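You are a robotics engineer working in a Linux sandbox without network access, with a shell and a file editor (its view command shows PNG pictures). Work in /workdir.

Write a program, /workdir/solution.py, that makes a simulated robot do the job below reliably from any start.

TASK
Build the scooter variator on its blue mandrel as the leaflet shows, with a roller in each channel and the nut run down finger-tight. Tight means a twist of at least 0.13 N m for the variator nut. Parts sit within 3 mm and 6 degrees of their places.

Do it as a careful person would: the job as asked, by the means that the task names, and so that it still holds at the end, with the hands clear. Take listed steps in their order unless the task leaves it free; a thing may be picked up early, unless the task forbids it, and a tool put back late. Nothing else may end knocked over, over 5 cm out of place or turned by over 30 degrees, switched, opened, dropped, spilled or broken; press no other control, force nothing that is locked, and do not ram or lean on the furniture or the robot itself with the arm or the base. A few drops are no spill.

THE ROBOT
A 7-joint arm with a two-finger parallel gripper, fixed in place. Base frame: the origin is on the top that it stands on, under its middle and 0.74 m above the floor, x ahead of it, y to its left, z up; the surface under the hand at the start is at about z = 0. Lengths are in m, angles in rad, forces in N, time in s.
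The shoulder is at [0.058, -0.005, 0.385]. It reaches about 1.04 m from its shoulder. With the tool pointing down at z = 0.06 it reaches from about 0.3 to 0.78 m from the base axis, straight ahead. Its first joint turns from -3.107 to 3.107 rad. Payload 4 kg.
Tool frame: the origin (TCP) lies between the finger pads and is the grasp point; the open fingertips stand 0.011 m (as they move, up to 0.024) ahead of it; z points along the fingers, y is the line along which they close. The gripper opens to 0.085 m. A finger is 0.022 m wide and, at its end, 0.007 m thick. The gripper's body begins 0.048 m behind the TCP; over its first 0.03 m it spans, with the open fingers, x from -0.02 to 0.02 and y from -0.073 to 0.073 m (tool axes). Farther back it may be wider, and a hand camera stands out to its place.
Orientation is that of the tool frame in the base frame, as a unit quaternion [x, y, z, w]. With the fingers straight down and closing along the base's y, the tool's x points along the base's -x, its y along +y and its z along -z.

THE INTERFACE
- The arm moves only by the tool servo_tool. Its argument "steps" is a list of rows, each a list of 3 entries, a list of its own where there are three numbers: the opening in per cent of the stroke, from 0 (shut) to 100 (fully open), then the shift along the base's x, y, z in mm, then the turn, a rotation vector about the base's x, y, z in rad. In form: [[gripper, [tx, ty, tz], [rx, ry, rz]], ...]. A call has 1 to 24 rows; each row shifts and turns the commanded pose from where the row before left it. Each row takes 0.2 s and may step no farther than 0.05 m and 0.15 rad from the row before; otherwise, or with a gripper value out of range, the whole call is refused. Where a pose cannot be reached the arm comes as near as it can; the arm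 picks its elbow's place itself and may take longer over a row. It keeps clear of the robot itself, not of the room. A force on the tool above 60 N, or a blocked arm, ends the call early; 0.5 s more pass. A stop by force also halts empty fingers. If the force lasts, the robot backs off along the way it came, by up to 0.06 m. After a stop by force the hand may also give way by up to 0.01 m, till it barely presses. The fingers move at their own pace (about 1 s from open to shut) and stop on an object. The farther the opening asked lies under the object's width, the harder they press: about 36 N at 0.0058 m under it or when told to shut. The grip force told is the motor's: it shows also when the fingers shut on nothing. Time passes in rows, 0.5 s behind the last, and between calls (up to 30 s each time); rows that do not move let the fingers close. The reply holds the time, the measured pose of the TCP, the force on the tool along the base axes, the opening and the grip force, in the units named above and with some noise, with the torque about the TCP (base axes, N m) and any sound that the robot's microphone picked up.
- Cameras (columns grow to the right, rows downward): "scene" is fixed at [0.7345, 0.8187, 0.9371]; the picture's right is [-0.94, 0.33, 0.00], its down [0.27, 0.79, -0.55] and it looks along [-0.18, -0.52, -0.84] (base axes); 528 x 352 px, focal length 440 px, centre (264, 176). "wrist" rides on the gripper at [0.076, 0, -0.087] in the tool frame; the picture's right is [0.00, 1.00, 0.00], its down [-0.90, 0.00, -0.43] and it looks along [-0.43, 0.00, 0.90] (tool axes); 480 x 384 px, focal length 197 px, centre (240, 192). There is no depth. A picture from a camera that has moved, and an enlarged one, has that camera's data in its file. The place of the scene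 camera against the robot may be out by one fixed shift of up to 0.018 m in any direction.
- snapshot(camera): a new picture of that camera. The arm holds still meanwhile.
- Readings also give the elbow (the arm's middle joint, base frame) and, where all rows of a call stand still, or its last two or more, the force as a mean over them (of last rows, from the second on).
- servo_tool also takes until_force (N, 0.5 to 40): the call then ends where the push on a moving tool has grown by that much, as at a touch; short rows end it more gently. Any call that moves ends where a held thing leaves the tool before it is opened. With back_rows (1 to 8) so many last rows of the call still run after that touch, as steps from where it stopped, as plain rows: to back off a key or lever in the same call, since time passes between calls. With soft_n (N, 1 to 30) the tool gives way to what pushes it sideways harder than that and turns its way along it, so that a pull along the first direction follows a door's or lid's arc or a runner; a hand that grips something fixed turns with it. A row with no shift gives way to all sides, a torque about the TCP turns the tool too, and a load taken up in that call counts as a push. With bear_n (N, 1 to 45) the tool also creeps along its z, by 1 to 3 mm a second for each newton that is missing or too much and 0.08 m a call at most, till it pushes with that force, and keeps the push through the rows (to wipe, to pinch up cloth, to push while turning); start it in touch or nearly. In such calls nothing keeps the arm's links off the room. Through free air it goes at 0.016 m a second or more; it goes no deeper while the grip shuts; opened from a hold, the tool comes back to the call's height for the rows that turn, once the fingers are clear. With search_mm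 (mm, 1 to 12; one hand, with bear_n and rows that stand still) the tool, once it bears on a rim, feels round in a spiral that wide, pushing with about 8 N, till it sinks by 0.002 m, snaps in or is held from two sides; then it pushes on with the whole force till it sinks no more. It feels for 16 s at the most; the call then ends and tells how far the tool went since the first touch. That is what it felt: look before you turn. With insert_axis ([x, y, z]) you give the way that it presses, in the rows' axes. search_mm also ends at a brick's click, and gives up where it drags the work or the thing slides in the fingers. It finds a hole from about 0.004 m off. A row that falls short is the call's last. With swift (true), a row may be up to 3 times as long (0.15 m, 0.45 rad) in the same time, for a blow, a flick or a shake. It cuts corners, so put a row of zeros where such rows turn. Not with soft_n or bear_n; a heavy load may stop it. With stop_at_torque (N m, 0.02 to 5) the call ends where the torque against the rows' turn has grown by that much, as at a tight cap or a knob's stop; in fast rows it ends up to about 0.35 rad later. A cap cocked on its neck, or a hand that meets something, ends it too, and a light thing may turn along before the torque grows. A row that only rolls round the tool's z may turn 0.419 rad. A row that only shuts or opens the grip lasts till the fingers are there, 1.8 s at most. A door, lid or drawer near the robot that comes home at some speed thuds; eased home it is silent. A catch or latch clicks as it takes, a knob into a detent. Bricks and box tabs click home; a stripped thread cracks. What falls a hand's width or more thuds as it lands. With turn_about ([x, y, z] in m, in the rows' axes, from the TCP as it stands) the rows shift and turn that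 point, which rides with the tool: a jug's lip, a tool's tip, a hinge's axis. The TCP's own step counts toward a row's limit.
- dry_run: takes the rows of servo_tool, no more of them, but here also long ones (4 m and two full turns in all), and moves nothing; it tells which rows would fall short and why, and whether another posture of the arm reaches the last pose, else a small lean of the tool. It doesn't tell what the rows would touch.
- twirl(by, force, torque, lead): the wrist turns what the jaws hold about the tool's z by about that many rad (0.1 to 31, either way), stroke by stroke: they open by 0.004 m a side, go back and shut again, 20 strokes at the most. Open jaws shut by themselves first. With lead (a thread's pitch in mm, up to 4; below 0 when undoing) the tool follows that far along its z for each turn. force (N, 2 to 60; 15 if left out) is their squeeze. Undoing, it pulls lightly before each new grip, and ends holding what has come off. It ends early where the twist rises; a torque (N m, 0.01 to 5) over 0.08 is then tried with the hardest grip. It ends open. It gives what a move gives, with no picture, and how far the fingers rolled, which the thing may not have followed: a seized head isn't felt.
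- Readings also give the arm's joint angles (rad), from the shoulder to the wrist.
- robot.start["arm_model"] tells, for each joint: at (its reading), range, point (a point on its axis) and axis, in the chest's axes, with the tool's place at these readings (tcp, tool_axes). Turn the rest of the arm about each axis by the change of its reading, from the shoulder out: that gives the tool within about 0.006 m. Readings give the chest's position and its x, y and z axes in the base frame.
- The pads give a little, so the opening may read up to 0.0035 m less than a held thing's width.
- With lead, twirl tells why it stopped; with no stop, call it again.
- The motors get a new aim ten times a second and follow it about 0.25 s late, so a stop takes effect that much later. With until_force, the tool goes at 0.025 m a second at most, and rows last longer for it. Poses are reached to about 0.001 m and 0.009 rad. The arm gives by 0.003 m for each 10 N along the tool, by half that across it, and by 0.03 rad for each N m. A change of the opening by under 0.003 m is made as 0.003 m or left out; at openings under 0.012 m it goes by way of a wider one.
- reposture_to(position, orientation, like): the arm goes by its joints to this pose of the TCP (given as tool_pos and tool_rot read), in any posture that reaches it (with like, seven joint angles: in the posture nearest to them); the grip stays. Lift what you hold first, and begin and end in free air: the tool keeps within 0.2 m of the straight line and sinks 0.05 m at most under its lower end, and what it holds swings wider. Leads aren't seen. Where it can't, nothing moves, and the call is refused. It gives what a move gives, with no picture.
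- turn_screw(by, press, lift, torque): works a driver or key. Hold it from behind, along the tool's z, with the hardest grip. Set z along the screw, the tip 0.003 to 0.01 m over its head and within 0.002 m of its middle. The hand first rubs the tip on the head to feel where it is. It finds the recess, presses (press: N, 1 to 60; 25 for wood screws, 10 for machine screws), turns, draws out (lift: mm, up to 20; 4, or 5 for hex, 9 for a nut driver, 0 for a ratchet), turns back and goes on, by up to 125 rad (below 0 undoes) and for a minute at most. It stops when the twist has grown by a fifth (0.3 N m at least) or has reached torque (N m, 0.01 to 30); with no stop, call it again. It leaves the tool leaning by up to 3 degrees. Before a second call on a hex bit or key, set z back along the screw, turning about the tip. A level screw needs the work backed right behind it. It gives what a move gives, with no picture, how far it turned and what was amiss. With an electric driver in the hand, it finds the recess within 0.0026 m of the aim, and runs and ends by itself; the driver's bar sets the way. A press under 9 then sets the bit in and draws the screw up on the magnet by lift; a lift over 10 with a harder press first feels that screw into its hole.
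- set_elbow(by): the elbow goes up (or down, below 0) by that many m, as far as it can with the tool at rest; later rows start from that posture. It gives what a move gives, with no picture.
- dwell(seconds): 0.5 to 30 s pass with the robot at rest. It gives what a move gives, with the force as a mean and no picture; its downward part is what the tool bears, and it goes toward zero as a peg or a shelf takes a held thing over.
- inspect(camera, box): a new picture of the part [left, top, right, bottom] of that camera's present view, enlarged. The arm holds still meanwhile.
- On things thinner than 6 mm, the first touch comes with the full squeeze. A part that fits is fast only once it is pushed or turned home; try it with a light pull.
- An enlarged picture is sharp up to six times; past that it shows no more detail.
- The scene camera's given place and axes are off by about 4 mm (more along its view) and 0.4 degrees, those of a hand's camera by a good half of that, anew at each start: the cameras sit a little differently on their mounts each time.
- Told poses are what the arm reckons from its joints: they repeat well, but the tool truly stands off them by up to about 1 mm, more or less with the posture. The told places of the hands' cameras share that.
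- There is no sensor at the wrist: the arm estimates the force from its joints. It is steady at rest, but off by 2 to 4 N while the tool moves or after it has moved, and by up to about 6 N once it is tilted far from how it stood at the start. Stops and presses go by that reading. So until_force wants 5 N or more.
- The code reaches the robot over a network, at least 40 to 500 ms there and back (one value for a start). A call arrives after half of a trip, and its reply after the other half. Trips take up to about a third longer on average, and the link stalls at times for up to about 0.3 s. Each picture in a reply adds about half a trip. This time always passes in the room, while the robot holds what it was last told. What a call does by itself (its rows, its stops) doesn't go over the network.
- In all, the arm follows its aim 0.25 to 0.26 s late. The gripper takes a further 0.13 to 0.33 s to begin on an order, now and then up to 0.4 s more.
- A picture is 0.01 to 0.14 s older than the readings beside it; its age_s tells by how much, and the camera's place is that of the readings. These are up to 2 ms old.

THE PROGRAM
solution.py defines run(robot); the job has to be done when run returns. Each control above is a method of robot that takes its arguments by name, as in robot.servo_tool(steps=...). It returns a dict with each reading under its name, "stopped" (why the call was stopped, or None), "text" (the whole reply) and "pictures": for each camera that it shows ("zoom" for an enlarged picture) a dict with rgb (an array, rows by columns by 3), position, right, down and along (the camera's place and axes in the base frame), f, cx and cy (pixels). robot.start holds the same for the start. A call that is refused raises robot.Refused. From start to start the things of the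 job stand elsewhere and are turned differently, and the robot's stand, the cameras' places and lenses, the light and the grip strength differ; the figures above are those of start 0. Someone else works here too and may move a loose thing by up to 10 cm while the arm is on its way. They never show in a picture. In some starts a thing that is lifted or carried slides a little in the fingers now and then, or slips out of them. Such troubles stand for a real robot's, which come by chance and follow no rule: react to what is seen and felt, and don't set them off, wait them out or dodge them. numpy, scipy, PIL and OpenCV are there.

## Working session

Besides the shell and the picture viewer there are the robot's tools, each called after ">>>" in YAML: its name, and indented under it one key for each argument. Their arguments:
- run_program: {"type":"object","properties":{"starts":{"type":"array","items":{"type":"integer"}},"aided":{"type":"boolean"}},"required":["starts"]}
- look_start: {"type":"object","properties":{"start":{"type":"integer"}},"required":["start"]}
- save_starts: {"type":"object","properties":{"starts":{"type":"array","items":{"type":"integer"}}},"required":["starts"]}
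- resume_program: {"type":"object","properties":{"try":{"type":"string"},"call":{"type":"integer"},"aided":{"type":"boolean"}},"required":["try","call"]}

Start 0 reads:
time: 0.0
tool_pos: [0.5199, 0.0814, 0.3373]
tool_rot: [0.0, 1.0, 0.0, 0.0]
ft_force: [0.0, 0.0, 0.0]
torque: [0.0, 0.0, 0.0]
width: 0.0853
grip_force: 0.0
joint angles: [-0.387, 0.609, -0.941, 1.508, 0.503, 1.283, 2.531]
elbow: [0.2762, -0.097, 0.7329]
chest position: [-0.0, 0.0001, 0.3848]
chest axes: [[1.0, 0.0, 0.0], [0.0, 1.0, 0.0], [0.0, 0.0, 1.0]]
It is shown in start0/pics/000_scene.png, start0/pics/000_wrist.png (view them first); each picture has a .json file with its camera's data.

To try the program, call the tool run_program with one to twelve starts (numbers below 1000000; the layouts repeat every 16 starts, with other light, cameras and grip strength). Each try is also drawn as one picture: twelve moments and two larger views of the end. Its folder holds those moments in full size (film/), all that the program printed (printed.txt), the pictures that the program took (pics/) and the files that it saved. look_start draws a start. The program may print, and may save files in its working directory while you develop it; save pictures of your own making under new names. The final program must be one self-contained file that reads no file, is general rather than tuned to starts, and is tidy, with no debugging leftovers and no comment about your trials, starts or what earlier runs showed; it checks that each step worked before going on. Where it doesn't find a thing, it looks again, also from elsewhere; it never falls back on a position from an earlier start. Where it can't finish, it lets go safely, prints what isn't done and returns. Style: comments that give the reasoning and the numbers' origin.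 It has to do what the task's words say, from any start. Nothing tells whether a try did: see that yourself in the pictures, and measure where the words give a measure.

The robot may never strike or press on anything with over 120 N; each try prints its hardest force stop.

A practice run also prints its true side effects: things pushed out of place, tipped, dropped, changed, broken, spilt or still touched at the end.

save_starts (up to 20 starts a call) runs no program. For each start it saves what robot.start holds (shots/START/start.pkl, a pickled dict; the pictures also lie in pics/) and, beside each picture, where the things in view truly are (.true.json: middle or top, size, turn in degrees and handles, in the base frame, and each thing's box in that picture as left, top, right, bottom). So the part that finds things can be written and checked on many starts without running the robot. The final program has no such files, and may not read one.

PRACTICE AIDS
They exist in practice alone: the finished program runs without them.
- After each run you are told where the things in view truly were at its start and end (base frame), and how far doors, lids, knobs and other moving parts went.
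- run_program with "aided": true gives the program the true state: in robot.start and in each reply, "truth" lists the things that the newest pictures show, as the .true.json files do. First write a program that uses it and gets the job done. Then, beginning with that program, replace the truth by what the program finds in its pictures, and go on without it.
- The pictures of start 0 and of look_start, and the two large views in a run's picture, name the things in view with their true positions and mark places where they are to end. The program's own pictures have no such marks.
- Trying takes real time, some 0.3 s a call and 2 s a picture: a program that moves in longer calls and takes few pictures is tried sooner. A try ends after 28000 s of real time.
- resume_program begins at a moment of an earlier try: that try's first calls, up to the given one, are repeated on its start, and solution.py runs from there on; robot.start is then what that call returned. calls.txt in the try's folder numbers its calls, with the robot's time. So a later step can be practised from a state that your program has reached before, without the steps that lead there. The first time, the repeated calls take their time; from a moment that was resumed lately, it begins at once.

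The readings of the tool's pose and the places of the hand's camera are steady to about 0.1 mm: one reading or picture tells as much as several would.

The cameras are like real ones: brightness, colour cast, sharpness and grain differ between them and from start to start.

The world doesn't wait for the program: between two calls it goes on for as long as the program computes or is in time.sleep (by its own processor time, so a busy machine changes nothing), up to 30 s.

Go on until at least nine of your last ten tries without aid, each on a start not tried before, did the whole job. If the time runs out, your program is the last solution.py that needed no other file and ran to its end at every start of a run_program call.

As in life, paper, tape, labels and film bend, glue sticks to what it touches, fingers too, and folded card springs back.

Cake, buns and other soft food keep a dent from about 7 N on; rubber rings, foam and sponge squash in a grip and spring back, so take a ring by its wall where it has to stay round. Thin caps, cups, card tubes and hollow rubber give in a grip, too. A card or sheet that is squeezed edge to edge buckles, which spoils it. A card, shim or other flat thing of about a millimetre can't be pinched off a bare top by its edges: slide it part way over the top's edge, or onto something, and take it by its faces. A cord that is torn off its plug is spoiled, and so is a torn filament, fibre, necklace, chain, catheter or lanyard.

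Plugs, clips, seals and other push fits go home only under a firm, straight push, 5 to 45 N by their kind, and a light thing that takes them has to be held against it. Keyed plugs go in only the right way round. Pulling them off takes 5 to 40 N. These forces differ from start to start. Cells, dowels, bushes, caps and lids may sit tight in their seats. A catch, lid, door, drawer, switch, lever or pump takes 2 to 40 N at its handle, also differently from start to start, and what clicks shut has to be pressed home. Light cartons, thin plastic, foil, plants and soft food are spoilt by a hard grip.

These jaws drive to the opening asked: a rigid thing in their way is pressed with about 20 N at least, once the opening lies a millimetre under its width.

```bash
cd /workdir; ls -laR . | head -50; cat start0/pics/*.json; nproc; free -g; python3 -V
```

```text
.:
total 16
drwxr-xr-x  4 agent agent 4096 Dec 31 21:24 .
drwxr-xr-x 22 root  root  4096 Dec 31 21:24 ..
drwxr-xr-x  2 agent agent 4096 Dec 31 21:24 pics
drwxr-xr-x  3 agent agent 4096 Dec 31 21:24 start0

./pics:
total 8
drwxr-xr-x 2 agent agent 4096 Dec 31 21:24 .
drwxr-xr-x 4 agent agent 4096 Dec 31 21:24 ..

./start0:
total 12
drwxr-xr-x 3 agent agent 4096 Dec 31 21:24 .
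drwxr-xr-x 4 agent agent 4096 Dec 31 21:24 ..
drwxr-xr-x 2 agent agent 4096 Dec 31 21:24 pics

./start0/pics:
total 552
drwxr-xr-x 2 agent agent   4096 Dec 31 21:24 .
drwxr-xr-x 3 agent agent   4096 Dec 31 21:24 ..
-rw-r--r-- 1 agent agent    198 Jan  1  1970 000_scene.json
-rw-r--r-- 1 agent agent 282390 Jan  1  1970 000_scene.png
-rw-r--r-- 1 agent agent    196 Jan  1  1970 000_wrist.json
-rw-r--r-- 1 agent agent 264288 Jan  1  1970 000_wrist.png
{"position": [0.7345, 0.8187, 0.9371], "right": [-0.9449, 0.3274, 0.0], "down": [0.2742, 0.7914, -0.5463], "along": [-0.1788, -0.5162, -0.8376], "f": 440.0, "cx": 264.0, "cy": 176.0, "age_s": 0.097}{"position": [0.4438, 0.0812, 0.4241], "right": [-0.0015, 1.0, -0.0005], "down": [0.9036, 0.0017, 0.4283], "along": [0.4283, 0.0002, -0.9036], "f": 196.7, "cx": 240.0, "cy": 192.0, "age_s": 0.116}2
               total        used        free      shared  buff/cache   available
Mem:               3           0           3           0           0           3
Swap:              0           0           0
Python 3.13.15
```

View /workdir/start0/pics/000_scene.png

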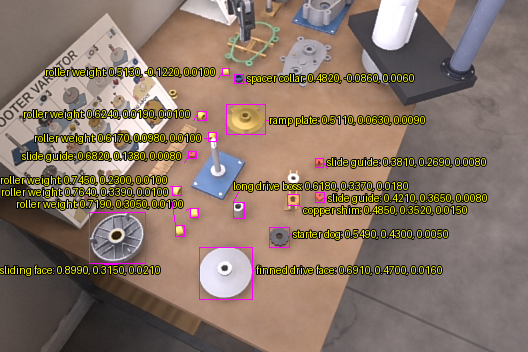

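View /workdir/start0/pics/000_wrist.png

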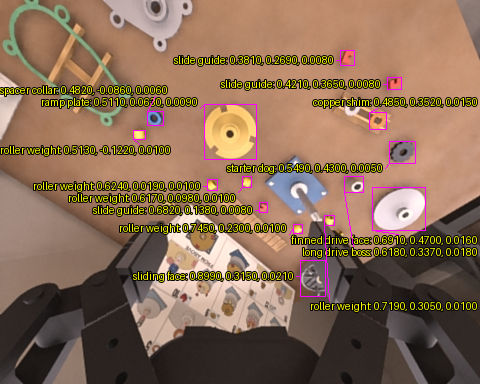

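>>> save_starts:
  starts: [0,1,2,3,4,5,6,7,8,9,10,11,12,13,14,15]

```text
shots/0: start.pkl, pics/000_scene.true.json, pics/000_wrist.true.json
shots/1: start.pkl, pics/000_scene.true.json, pics/000_wrist.true.json
shots/2: start.pkl, pics/000_scene.true.json, pics/000_wrist.true.json
shots/3: start.pkl, pics/000_scene.true.json, pics/000_wrist.true.json
shots/4: start.pkl, pics/000_scene.true.json, pics/000_wrist.true.json
shots/5: start.pkl, pics/000_scene.true.json, pics/000_wrist.true.json
shots/6: start.pkl, pics/000_scene.true.json, pics/000_wrist.true.json
shots/7: start.pkl, pics/000_scene.true.json, pics/000_wrist.true.json
shots/8: start.pkl, pics/000_scene.true.json, pics/000_wrist.true.json
shots/9: start.pkl, pics/000_scene.true.json, pics/000_wrist.true.json
shots/10: start.pkl, pics/000_scene.true.json, pics/000_wrist.true.json
shots/11: start.pkl, pics/000_scene.true.json, pics/000_wrist.true.json
shots/12: start.pkl, pics/000_scene.true.json, pics/000_wrist.true.json
shots/13: start.pkl, pics/000_scene.true.json, pics/000_wrist.true.json
shots/14: start.pkl, pics/000_scene.true.json, pics/000_wrist.true.json
shots/15: start.pkl, pics/000_scene.true.json, pics/000_wrist.true.json
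```

>>> look_start:
  start: 1

```text
time: 0.0
tool_pos: [0.4567, 0.2946, 0.3895]
tool_rot: [0.0, 1.0, 0.001, 0.0]
ft_force: [0.0, 0.0, 0.0]
torque: [0.0, 0.0, 0.0]
width: 0.0851
grip_force: 0.0
joint angles: [0.503, 0.471, -0.218, 1.309, 0.099, 1.37, 2.423]
elbow: [0.229, 0.0871, 0.76]
chest position: [0.0, -0.0002, 0.3848]
chest axes: [[1.0, -0.0002, 0.0], [0.0002, 1.0, 0.0], [0.0, 0.0, 1.0]]
pictures: runs/002_start1/pics/000_scene.png, runs/002_start1/pics/000_wrist.png
```

```bash
cd /workdir; ls -R shots/0 runs; cat shots/0/pics/000_scene.true.json | python3 -m json.tool --compact | head -c 9000; echo; python3 -c "
import pickle
d=pickle.load(open('shots/0/start.pkl','rb'))
for k,v in d.items():
    if k=='pictures':
        for c,p in v.items(): print(c,{a:(b if a!='rgb' else b.shape) for a,b in p.items()})
    else: print(k,v)
"
```

```text
runs:
002_start1

runs/002_start1:
pics

runs/002_start1/pics:
000_scene.json
000_scene.png
000_wrist.json
000_wrist.png

shots/0:
pics
start.pkl

shots/0/pics:
000_scene.json
000_scene.png
000_scene.true.json
000_wrist.json
000_wrist.png
000_wrist.true.json
{"time_s":0.0,"things":[{"name":"starter dog","centre":[0.549,0.43,0.005],"size":[0.045,0.045,0.01],"yaw":6.0,"tilt":0,"foot_top_z":[0.0,0.01],"box":[269,227,289,247]},{"name":"finned drive face","centre":[0.691,0.47,0.016],"size":[0.116,0.116,0.031],"yaw":-67.0,"tilt":0,"foot_top_z":[0.0,0.031],"box":[199,247,252,299]},{"name":"copper shim","centre":[0.485,0.352,0.015],"size":[0.03,0.03,0.002],"yaw":-113.0,"tilt":0,"foot_top_z":[0.014,0.016],"box":[287,194,299,205]},{"name":"long drive boss","centre":[0.618,0.337,0.018],"size":[0.024,0.024,0.035],"yaw":-94.0,"tilt":0,"foot_top_z":[0.0,0.035],"box":[233,202,244,218]},{"name":"sliding face","centre":[0.899,0.315,0.021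],"size":[0.116,0.115,0.042],"yaw":23.0,"tilt":0,"foot_top_z":[0.0,0.042],"box":[89,212,145,263]},{"name":"roller weight","centre":[0.617,0.098,0.01],"size":[0.02,0.015,0.02],"yaw":-27.0,"tilt":0,"foot_top_z":[0.0,0.02],"box":[208,132,216,141]},{"name":"roller weight","centre":[0.719,0.305,0.01],"size":[0.02,0.015,0.02],"yaw":83.0,"tilt":0,"foot_top_z":[0.0,0.02],"box":[190,208,198,217]},{"name":"roller weight","centre":[0.764,0.339,0.01],"size":[0.02,0.015,0.02],"yaw":96.0,"tilt":0,"foot_top_z":[0.0,0.02],"box":[175,225,184,236]},{"name":"roller weight","centre":[0.624,0.019,0.01],"size":[0.02,0.015,0.02],"yaw":-147.0,"tilt":0,"foot_top_z":[0.0,0.02],"box":[197,111,206,120]},{"name":"roller weight","centre":[0.745,0.23,0.01],"size":[0.02,0.015,0.02],"yaw":-134.0,"tilt":0,"foot_top_z":[0.0,0.02],"box":[172,186,181,195]},{"name":"roller weight","centre":[0.513,-0.122,0.01],"size":[0.02,0.015,0.02],"yaw":90.0,"tilt":0,"foot_top_z":[0.0,0.02],"box":[222,68,229,75]},{"name":"ramp plate","centre":[0.511,0.063,0.009],"size":[0.108,0.108,0.017],"yaw":105.0,"tilt":0,"foot_top_z":[0.0,0.017],"box":[226,104,265,134]},{"name":"slide guide","centre":[0.381,0.269,0.008],"size":[0.014,0.018,0.016],"yaw":77.0,"tilt":0,"foot_top_z":[0.0,0.016],"box":[315,158,323,167]},{"name":"slide guide","centre":[0.682,0.138,0.008],"size":[0.014,0.018,0.016],"yaw":-115.0,"tilt":0,"foot_top_z":[0.0,0.016],"box":[188,151,196,158]},{"name":"slide guide","centre":[0.421,0.365,0.008],"size":[0.014,0.018,0.016],"yaw":-161.0,"tilt":0,"foot_top_z":[0.0,0.016],"box":[315,192,324,202]},{"name":"spacer collar","centre":[0.482,-0.086,0.006],"size":[0.026,0.026,0.012],"yaw":-89.0,"tilt":0,"foot_top_z":[0.0,0.012],"box":[234,74,243,83]}]}

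stopped None
text time: 0.0
tool_pos: [0.5199, 0.0814, 0.3373]
tool_rot: [0.0, 1.0, 0.0, 0.0]
ft_force: [0.0, 0.0, 0.0]
torque: [0.0, 0.0, 0.0]
width: 0.0853
grip_force: 0.0
joint angles: [-0.387, 0.609, -0.941, 1.508, 0.503, 1.283, 2.531]
elbow: [0.2762, -0.097, 0.7329]
chest position: [-0.0, 0.0001, 0.3848]
chest axes: [[1.0, 0.0, 0.0], [0.0, 1.0, 0.0], [0.0, 0.0, 1.0]]
time 0.0
tool_pos [0.5199, 0.0814, 0.3373]
tool_rot [0.0, 1.0, 0.0, 0.0]
ft_force [0.0, 0.0, 0.0]
torque [0.0, 0.0, 0.0]
width 0.0853
grip_force 0.0
joint angles [-0.387, 0.609, -0.941, 1.508, 0.503, 1.283, 2.531]
elbow [0.2762, -0.097, 0.7329]
chest position [-0.0, 0.0001, 0.3848]
chest axes [[1.0, 0.0, 0.0], [0.0, 1.0, 0.0], [0.0, 0.0, 1.0]]
scene {'position': array([0.7345, 0.8187, 0.9371]), 'right': array([-0.9449,  0.3274,  0.    ]), 'down': array([ 0.2742,  0.7914, -0.5463]), 'along': array([-0.1788, -0.5162, -0.8376]), 'f': 440.0, 'cx': 264.0, 'cy': 176.0, 'age_s': 0.097, 'rgb': (352, 528, 3)}
wrist {'position': array([0.4438, 0.0812, 0.4241]), 'right': array([-1.5e-03,  1.0e+00, -5.0e-04]), 'down': array([0.9036, 0.0017, 0.4283]), 'along': array([ 4.283e-01,  2.000e-04, -9.036e-01]), 'f': 196.7, 'cx': 240.0, 'cy': 192.0, 'age_s': 0.116, 'rgb': (384, 480, 3)}
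arm_model {'at': [-0.38816, 0.60842, -0.94143, 1.50744, 0.50335, 1.28317, 2.53055], 'range': [[-3.05433, 3.05433], [-2.19911, 2.19911], [-3.05433, 3.05433], [0.03491, 2.53073], [-3.05433, 3.05433], [-2.04204, 2.04204], [-3.05433, 3.05433]], 'point': [[0.06, 0.0, -0.1283], [0.058, -0.005, 0.0], [0.1668, -0.0564, 0.1727], [0.2756, -0.0968, 0.3483], [0.4368, 0.023, 0.2921], [0.5198, 0.0815, 0.262], [0.5198, 0.0815, 0.0946]], 'axis': [[0.0, 0.0, 1.0], [0.3786, 0.9256, 0.0], [-0.529, 0.2164, -0.8206], [-0.3912, 0.7959, 0.462], [-0.7851, -0.5506, 0.2837], [-0.5743, 0.8186, -0.0006], [-0.0002, 0.0005, 1.0]], 'slides': [False, False, False, False, False, False, False], 'tcp': [0.5198, 0.0815, -0.0475], 'tool_axes': [[-1.0, -0.0007, -0.0002], [-0.0007, 1.0, -0.0005], [0.0002, -0.0005, -1.0]]}
```

View /workdir/runs/002_start1/pics/000_scene.png

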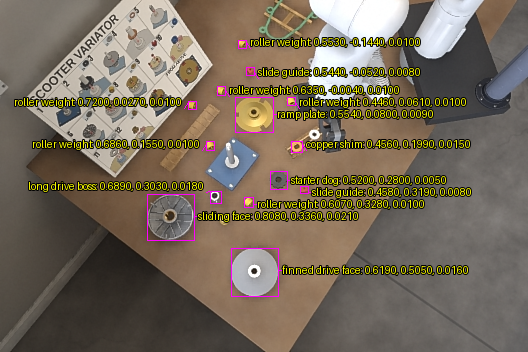

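```bash
cd /workdir; python3 -c "
import pickle, numpy as np
from PIL import Image
ims=[]
for s in range(16):
    d=pickle.load(open(f'shots/{s}/start.pkl','rb'))
    ims.append(d['pictures']['scene']['rgb'])
    print(s,d['tool_pos'],d['pictures']['scene']['position'],d['pictures']['scene']['f'],d['pictures']['wrist']['f'],d['pictures']['scene']['rgb'].shape)
for k in range(2):
    Image.fromarray(np.vstack([np.hstack(ims[k*8+i*3:k*8+i*3+3]) if i<2 else np.hstack(ims[k*8+6:k*8+8]+[ims[0]*0]) for i in range(3)])).save(f'pics/all{k}.png')
"
cat > solution.py <<'E'
def run(robot):
    r=robot.inspect(camera='scene',box=[10,0,230,190])
    print(r['text'])
    for b in ([60,0,160,70],[100,30,220,110],[20,50,120,130],[70,80,180,160],[30,110,130,190]):
        robot.inspect(camera='scene',box=b)
    for b in ([140,180,210,250],[200,130,270,200],[220,90,290,140],[220,240,290,300],[260,120,350,200]):
        robot.inspect(camera='scene',box=b)
E
```

```text
0 [0.5199, 0.0814, 0.3373] [0.7345 0.8187 0.9371] 440.0 196.7 (352, 528, 3)
1 [0.4567, 0.2946, 0.3895] [0.6141 0.5848 1.0746] 423.4 196.7 (352, 528, 3)
2 [0.5383, 0.1844, 0.3956] [ 0.08   -0.0344  0.9685] 455.2 196.7 (352, 528, 3)
3 [0.4282, -0.1675, 0.3854] [0.4587 0.5047 1.1033] 444.8 196.7 (352, 528, 3)
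4 [0.1836, 0.4218, 0.3688] [-0.0021  0.6752  1.0373] 399.1 196.7 (352, 528, 3)
5 [0.4065, 0.3607, 0.3408] [0.2641 0.1628 1.0143] 428.2 196.7 (352, 528, 3)
6 [0.4416, 0.1287, 0.3805] [0.4602 0.4364 1.0696] 467.6 196.7 (352, 528, 3)
7 [0.1757, 0.3833, 0.4273] [0.0215 0.5708 1.0608] 433.1 196.7 (352, 528, 3)
8 [0.1895, 0.4191, 0.3287] [-0.1274  0.3996  0.9903] 483.6 196.7 (352, 528, 3)
9 [0.1921, 0.4179, 0.3706] [0.4553 0.3368 1.0763] 396.2 196.7 (352, 528, 3)
10 [0.3076, 0.3417, 0.372] [0.4789 0.7902 0.88  ] 471.2 196.7 (352, 528, 3)
11 [0.437, 0.0443, 0.396] [0.6477 0.5815 1.0531] 439.4 196.7 (352, 528, 3)
12 [0.4284, 0.334, 0.3966] [-0.1999  1.2339  0.6917] 425.7 196.7 (352, 528, 3)
13 [0.4649, 0.2813, 0.3753] [-0.1567  0.4307  1.0579] 436.5 196.7 (352, 528, 3)
14 [-0.1521, 0.4009, 0.385] [0.0281 0.3262 1.0712] 441.4 196.7 (352, 528, 3)
15 [0.4784, 0.0536, 0.3662] [0.343  0.3691 1.0323] 476.9 196.7 (352, 528, 3)
```

>>> run_program:
  starts: [1]
  aided: true

```text
start 1: the program ran to its end; ended at 8 s after 11 calls; force stops 0; side effects: none; picture: runs/003_start1/film.png
truly, at the start (base frame, m): starter dog middle [0.52, 0.28, 0.005], turned -23.0 degrees; finned drive face middle [0.619, 0.505, 0.016], turned -105.0 degrees; copper shim middle [0.456, 0.199, 0.015], turned -154.0 degrees; long drive boss middle [0.689, 0.303, 0.018], turned 172.0 degrees; sliding face middle [0.808, 0.336, 0.021], turned -133.0 degrees; roller weight middle [0.635, -0.004, 0.01], turned 52.0 degrees; roller weight middle [0.553, -0.144, 0.01], turned -134.0 degrees; roller weight middle [0.607, 0.328, 0.01], turned -145.0 degrees; roller weight middle [0.446, 0.061, 0.01], turned -168.0 degrees; roller weight middle [0.686, 0.155, 0.01], turned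 18.0 degrees; roller weight middle [0.72, 0.027, 0.01], turned 61.0 degrees; ramp plate middle [0.554, 0.08, 0.009], turned 142.0 degrees; slide guide middle [0.458, 0.319, 0.008], turned -92.0 degrees; slide guide middle [0.349, 0.133, 0.008], turned -169.0 degrees; slide guide middle [0.544, -0.052, 0.008], turned -152.0 degrees; spacer collar middle [0.333, 0.069, 0.006], turned 176.0 degrees
truly, at the end (base frame, m): starter dog middle [0.52, 0.28, 0.005], turned -23.0 degrees; finned drive face middle [0.619, 0.505, 0.016], turned -105.0 degrees; copper shim middle [0.456, 0.199, 0.015], turned -154.0 degrees; long drive boss middle [0.689, 0.303, 0.018], turned 172.0 degrees; sliding face middle [0.808, 0.336, 0.021], turned -133.0 degrees; roller weight middle [0.635, -0.004, 0.01], turned 52.0 degrees; roller weight middle [0.553, -0.144, 0.01], turned -134.0 degrees; roller weight middle [0.607, 0.328, 0.01], turned -145.0 degrees; roller weight middle [0.446, 0.061, 0.01], turned -168.0 degrees; roller weight middle [0.686, 0.155, 0.01], turned 18.0 degrees; roller weight middle [0.72, 0.027, 0.01], turned 61.0 degrees; ramp plate middle [0.554, 0.08, 0.009], turned 142.0 degrees; slide guide middle [0.458, 0.319, 0.008], turned -92.0 degrees; slide guide middle [0.349, 0.133, 0.008], turned -169.0 degrees; slide guide middle [0.544, -0.052, 0.008], turned -152.0 degrees; spacer collar middle [0.333, 0.069, 0.006], turned 176.0 degrees
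1.85 times; it has an f, cx and cy of its own
```

View /workdir/pics/all0.png

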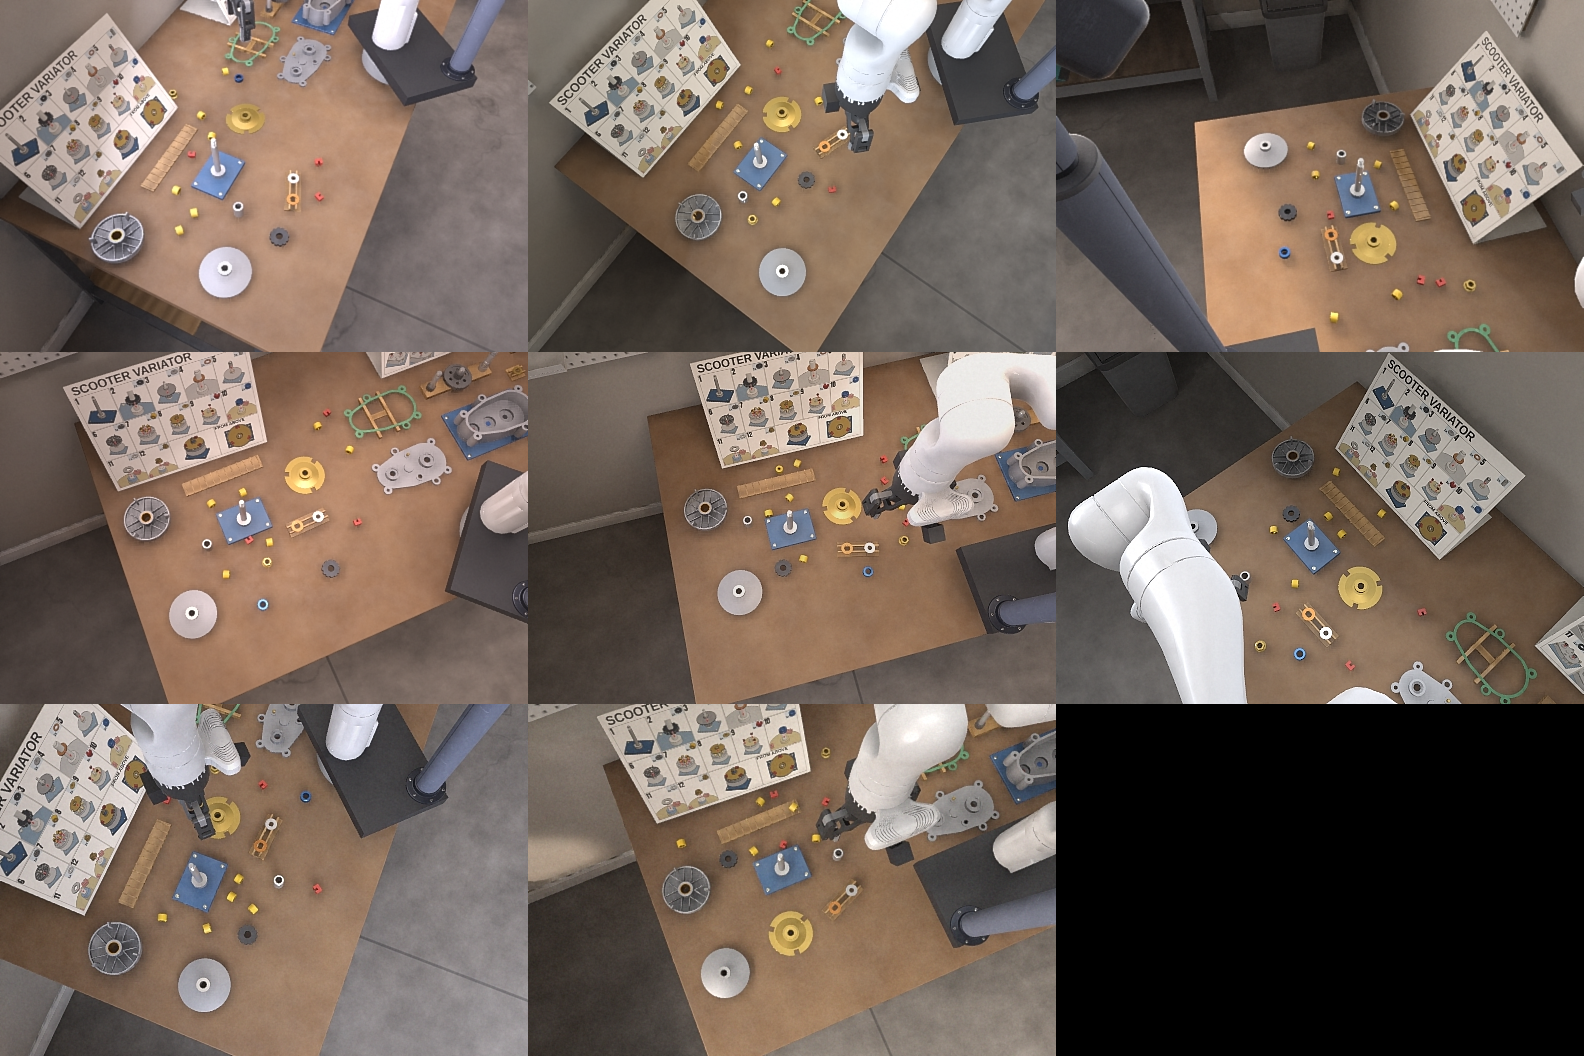

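View /workdir/pics/all1.png

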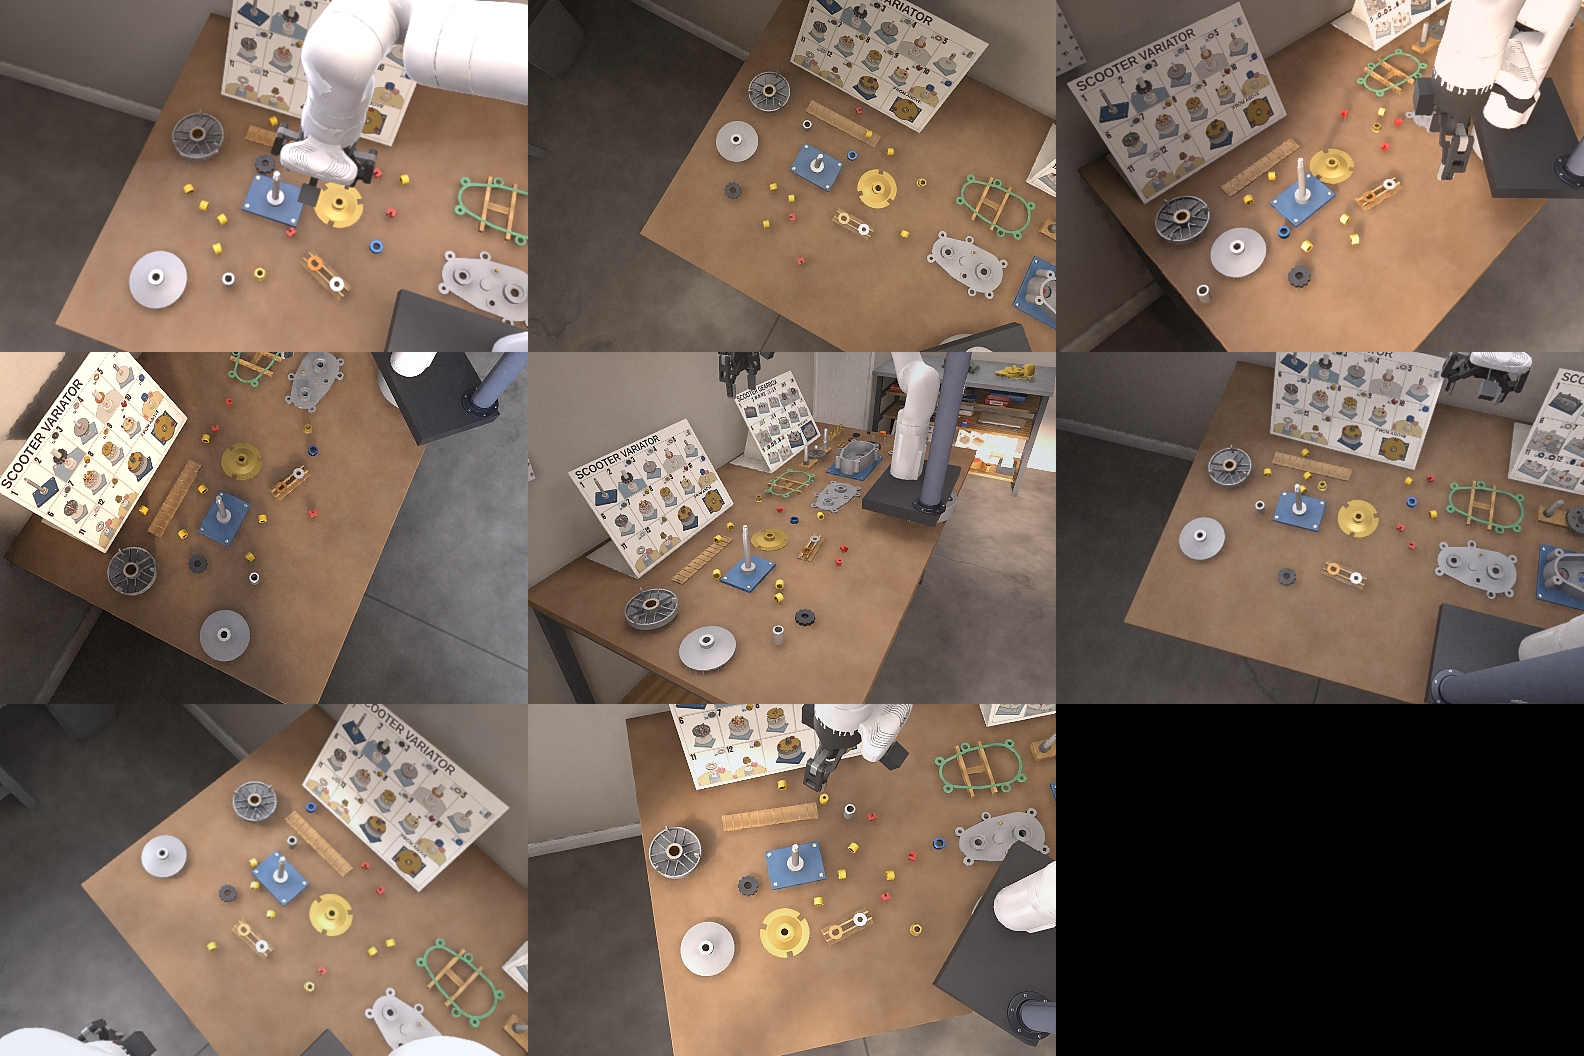

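```bash
cd /workdir; ls -R runs/003_start1; cat runs/003_start1/printed.txt runs/003_start1/calls.txt; cat runs/003_start1/pics/001*.json | head -c 1500; python3 -c "
from PIL import Image
import glob
for f in sorted(glob.glob('runs/003_start1/pics/*.png')): print(f,Image.open(f).size)"
```

```text
runs/003_start1:
calls.txt
film
film.png
pics
printed.txt
solution.py

runs/003_start1/film:
00_0s.png
01_0s.png
02_0s.png
03_5s.png
04_5s.png
05_5s.png
06_5s.png
07_5s.png
08_5s.png
09_8s.png
10_8s.png
11_8s.png

runs/003_start1/pics:
000_scene.json
000_scene.png
000_wrist.json
000_wrist.png
001_zoom.json
001_zoom.png
002_zoom.json
002_zoom.png
003_zoom.json
003_zoom.png
004_zoom.json
004_zoom.png
005_zoom.json
005_zoom.png
006_zoom.json
006_zoom.png
007_zoom.json
007_zoom.png
008_zoom.json
008_zoom.png
010_zoom.json
010_zoom.png
011_zoom.json
011_zoom.png
012_zoom.json
012_zoom.png
1.85 times; it has an f, cx and cy of its own
1 0.3 s inspect
2 1.0 s inspect
3 1.6 s inspect
4 2.4 s inspect
5 3.1 s inspect
6 3.8 s inspect
7 4.5 s inspect
8 5.2 s inspect
9 5.9 s inspect
10 6.6 s inspect
11 7.3 s inspect
{"position": [0.6141, 0.5848, 1.0746], "right": [-0.9862, 0.1658, 0.0], "down": [0.1586, 0.9436, -0.2905], "along": [-0.0482, -0.2865, -0.9569], "f": 784.4, "cx": 489.1, "cy": 326.1, "age_s": 0.123}runs/003_start1/pics/000_scene.png (528, 352)
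runs/003_start1/pics/000_wrist.png (480, 384)
runs/003_start1/pics/001_zoom.png (528, 352)
runs/003_start1/pics/002_zoom.png (528, 352)
runs/003_start1/pics/003_zoom.png (528, 352)
runs/003_start1/pics/004_zoom.png (528, 352)
runs/003_start1/pics/005_zoom.png (528, 352)
runs/003_start1/pics/006_zoom.png (528, 352)
runs/003_start1/pics/007_zoom.png (528, 352)
runs/003_start1/pics/008_zoom.png (528, 352)
runs/003_start1/pics/010_zoom.png (528, 352)
runs/003_start1/pics/011_zoom.png (528, 352)
runs/003_start1/pics/012_zoom.png (528, 352)
```

```bash
cd /workdir; cat > mont.py <<'E'
import sys
from PIL import Image, ImageDraw
def mont(files,out,cols=3,scale=1.0,label=True):
    ims=[Image.open(f).convert('RGB') for f in files]
    w=int(max(i.size[0] for i in ims)*scale);h=int(max(i.size[1] for i in ims)*scale)
    rows=(len(ims)+cols-1)//cols
    M=Image.new('RGB',(w*cols,h*rows))
    for k,(i,f) in enumerate(zip(ims,files)):
        i=i.resize((int(i.size[0]*scale),int(i.size[1]*scale)),Image.LANCZOS)
        if label: ImageDraw.Draw(i).text((2,2),f.split('/')[-1][:-4],fill=(0,255,0))
        M.paste(i,((k%cols)*w,(k//cols)*h))
    M.save(out)
if __name__=='__main__':
    mont(sys.argv[4:],sys.argv[1],int(sys.argv[2]),float(sys.argv[3]))
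E
python3 mont.py pics/a.png 2 1.5 runs/003_start1/pics/00[2-6]_zoom.png runs/003_start1/pics/001_zoom.png; python3 mont.py pics/b.png 2 1.4 runs/003_start1/pics/00[78]_zoom.png runs/003_start1/pics/01*_zoom.png
```

```text
(no output)
```

View /workdir/pics/a.png

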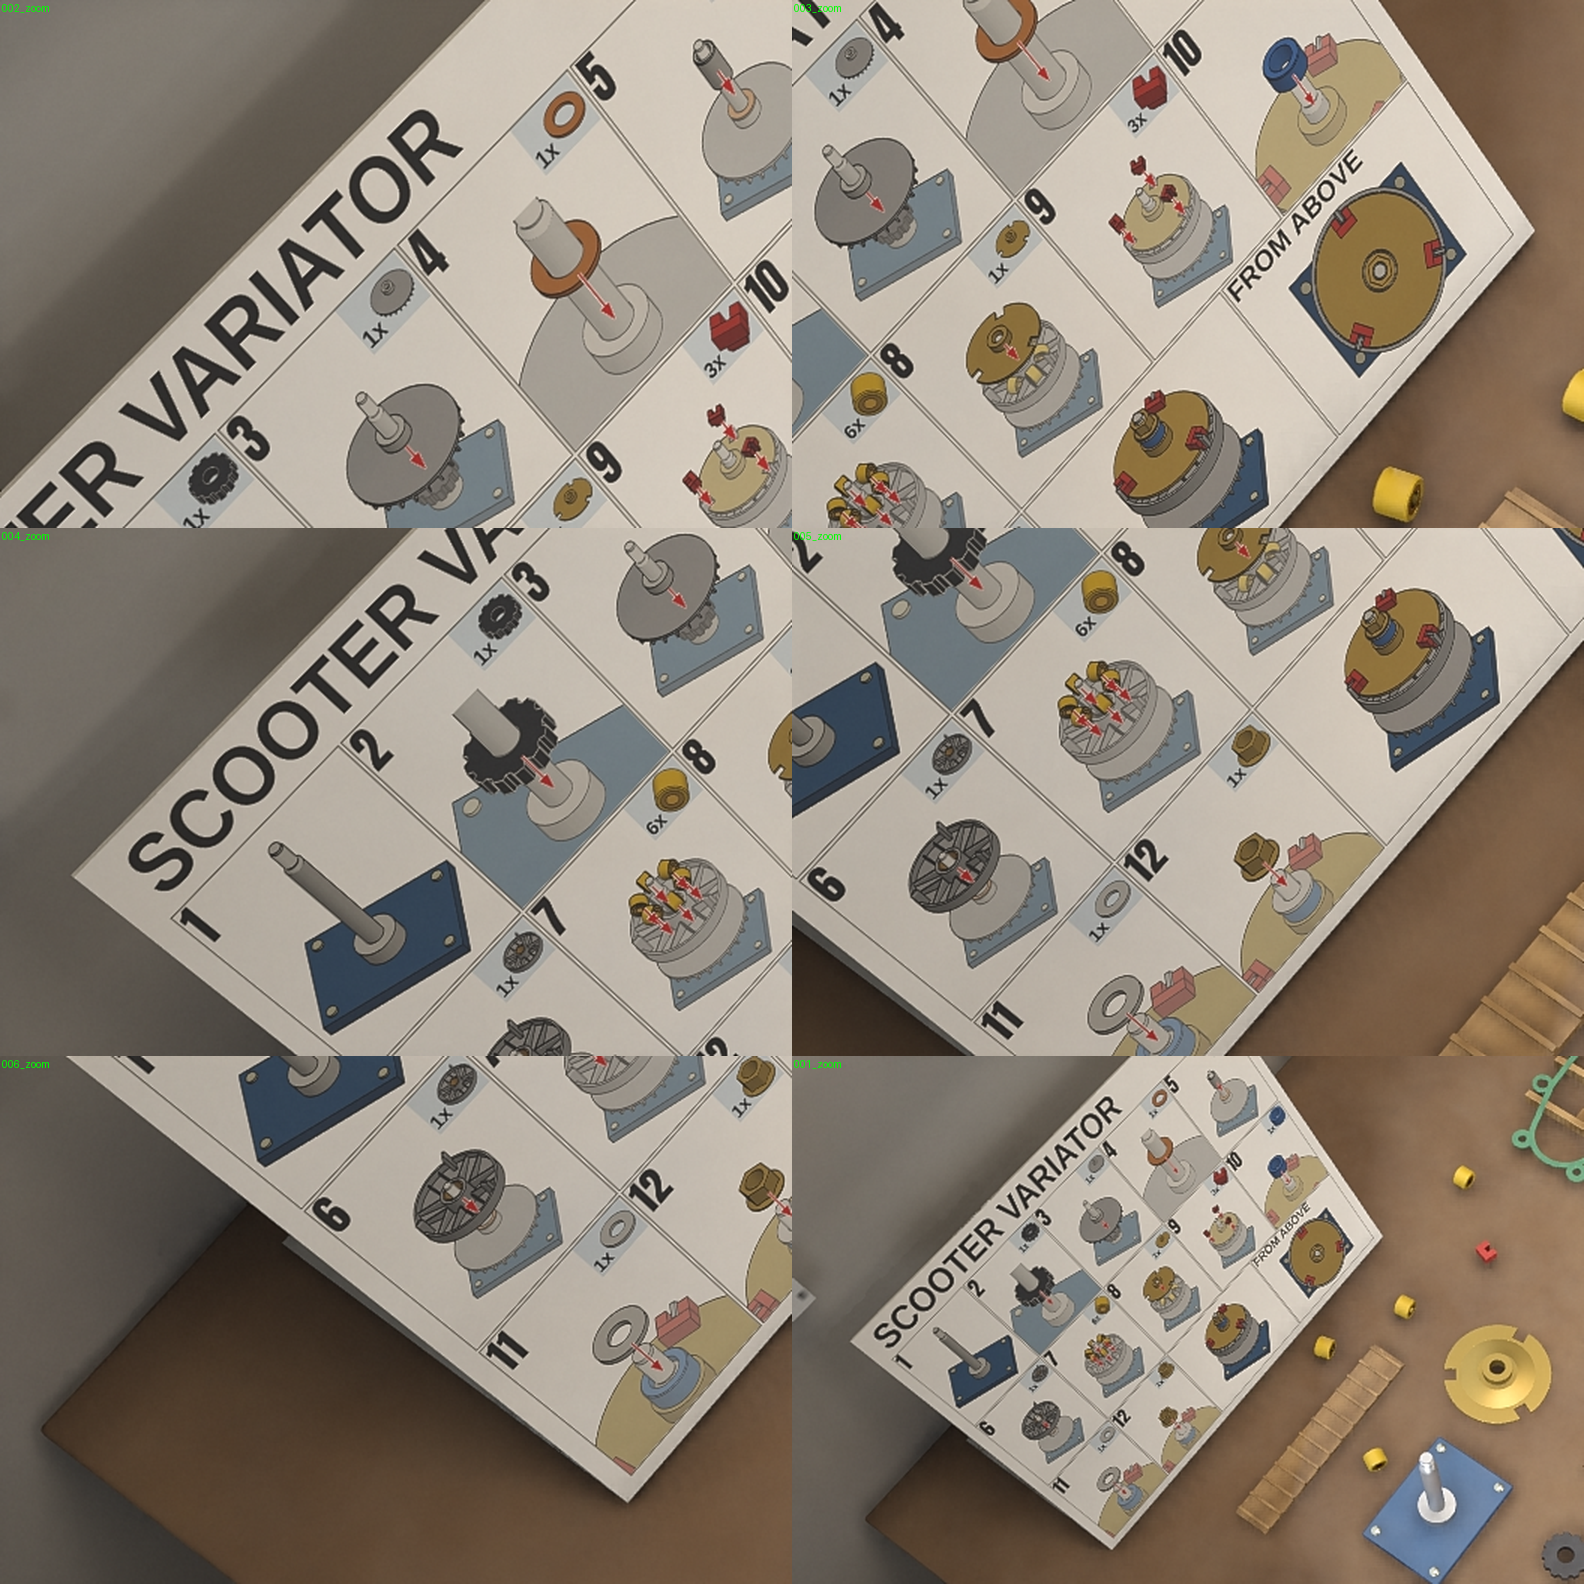

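View /workdir/pics/b.png

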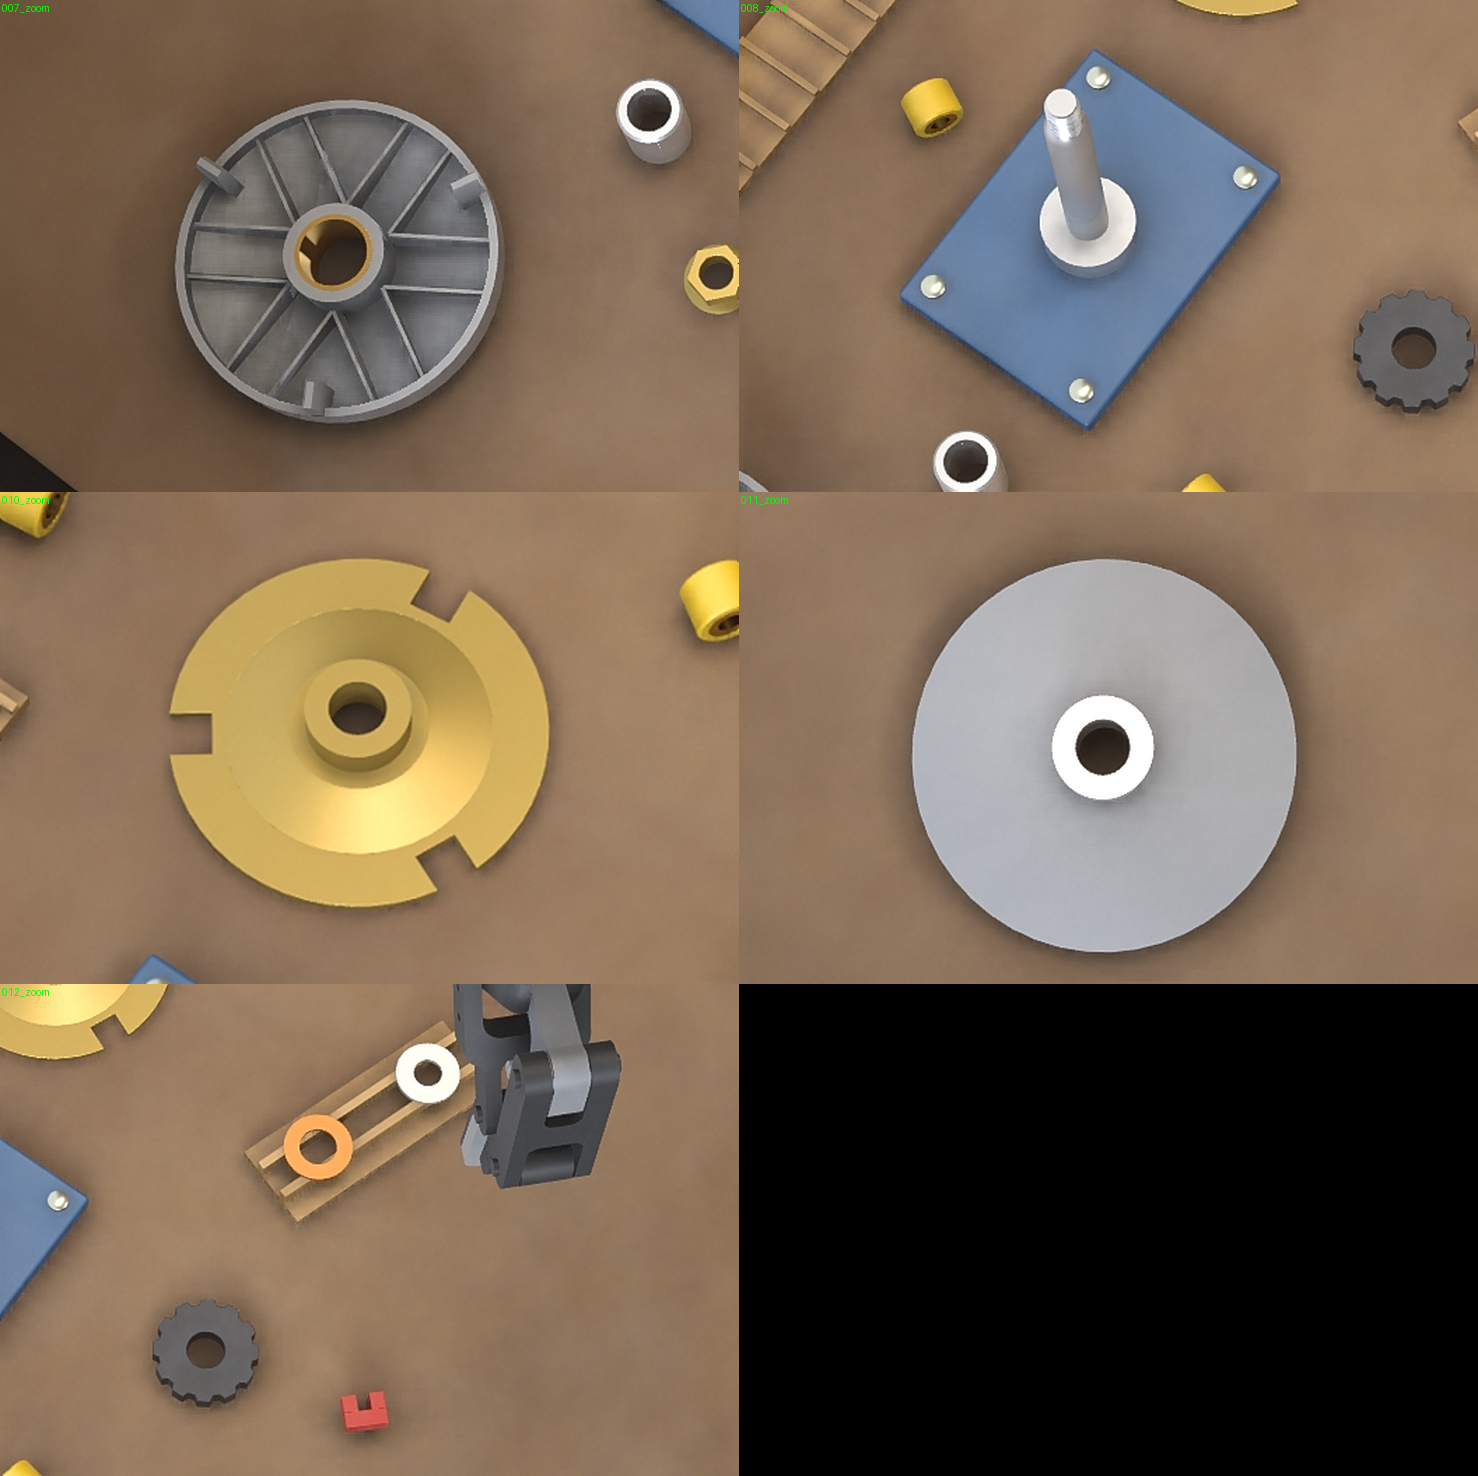

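```bash
cd /workdir; python3 -c "
import json,numpy as np,collections
S=collections.defaultdict(list)
for s in range(16):
    names=collections.Counter()
    T={}
    for c in ('scene','wrist'):
        d=json.load(open(f'shots/{s}/pics/000_{c}.true.json'))
        for t in d['things']:
            T[(t['name'],tuple(t['centre']))]=t
        if s==0: print(d.keys())
    for (n,c),t in T.items():
        names[n]+=1; S[n].append((s,c,tuple(t['size']),t['tilt'],round(np.hypot(*c[:2]),2),round(np.degrees(np.arctan2(c[1],c[0]))), {k:v for k,v in t.items() if k not in('name','centre','size','yaw','tilt','box')}))
    print(s,len(T))
for n,L in S.items():
    print(n,len(L),collections.Counter((l[2],l[3],str(l[6])) for l in L),'r',min(l[4] for l in L),max(l[4] for l in L),'az',min(l[5] for l in L),max(l[5] for l in L))
"
```

```text
dict_keys(['time_s', 'things'])
dict_keys(['time_s', 'things'])
0 16
1 16
2 16
3 16
4 16
5 16
6 16
7 16
8 16
9 16
10 16
11 16
12 16
13 16
14 16
15 16
starter dog 16 Counter({((0.045, 0.045, 0.01), 0, "{'foot_top_z': [0.0, 0.01]}"): 16}) r 0.46 0.79 az 21 81
finned drive face 16 Counter({((0.116, 0.116, 0.031), 0, "{'foot_top_z': [0.0, 0.031]}"): 16}) r 0.67 0.87 az 26 90
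copper shim 16 Counter({((0.03, 0.03, 0.002), 0, "{'foot_top_z': [0.014, 0.016]}"): 16}) r 0.35 0.6 az 20 76
long drive boss 16 Counter({((0.024, 0.024, 0.035), 0, "{'foot_top_z': [0.0, 0.035]}"): 16}) r 0.39 0.82 az -3 85
sliding face 16 Counter({((0.116, 0.115, 0.042), 0, "{'foot_top_z': [0.0, 0.042]}"): 16}) r 0.75 0.95 az 17 69
roller weight 96 Counter({((0.02, 0.015, 0.02), 0, "{'foot_top_z': [0.0, 0.02]}"): 90, ((0.02, 0.015, 0.02), 90, "{'foot_top_z': [0.0, 0.015]}"): 2, ((0.02, 0.015, 0.02), 6, "{'foot_top_z': [-0.001, 0.021]}"): 1, ((0.02, 0.015, 0.02), 4, "{'foot_top_z': [0.006, 0.027]}"): 1, ((0.02, 0.015, 0.02), 1, "{'foot_top_z': [0.007, 0.027]}"): 1, ((0.02, 0.015, 0.02), 0, "{'foot_top_z': [0.005, 0.025]}"): 1}) r 0.31 0.87 az -17 84
ramp plate 16 Counter({((0.108, 0.108, 0.017), 0, "{'foot_top_z': [0.0, 0.017]}"): 16}) r 0.39 0.56 az 2 81
slide guide 48 Counter({((0.014, 0.018, 0.016), 0, "{'foot_top_z': [0.0, 0.016]}"): 48}) r 0.26 0.76 az -16 75
spacer collar 16 Counter({((0.026, 0.026, 0.012), 0, "{'foot_top_z': [0.0, 0.012]}"): 16}) r 0.18 0.81 az -17 78
```

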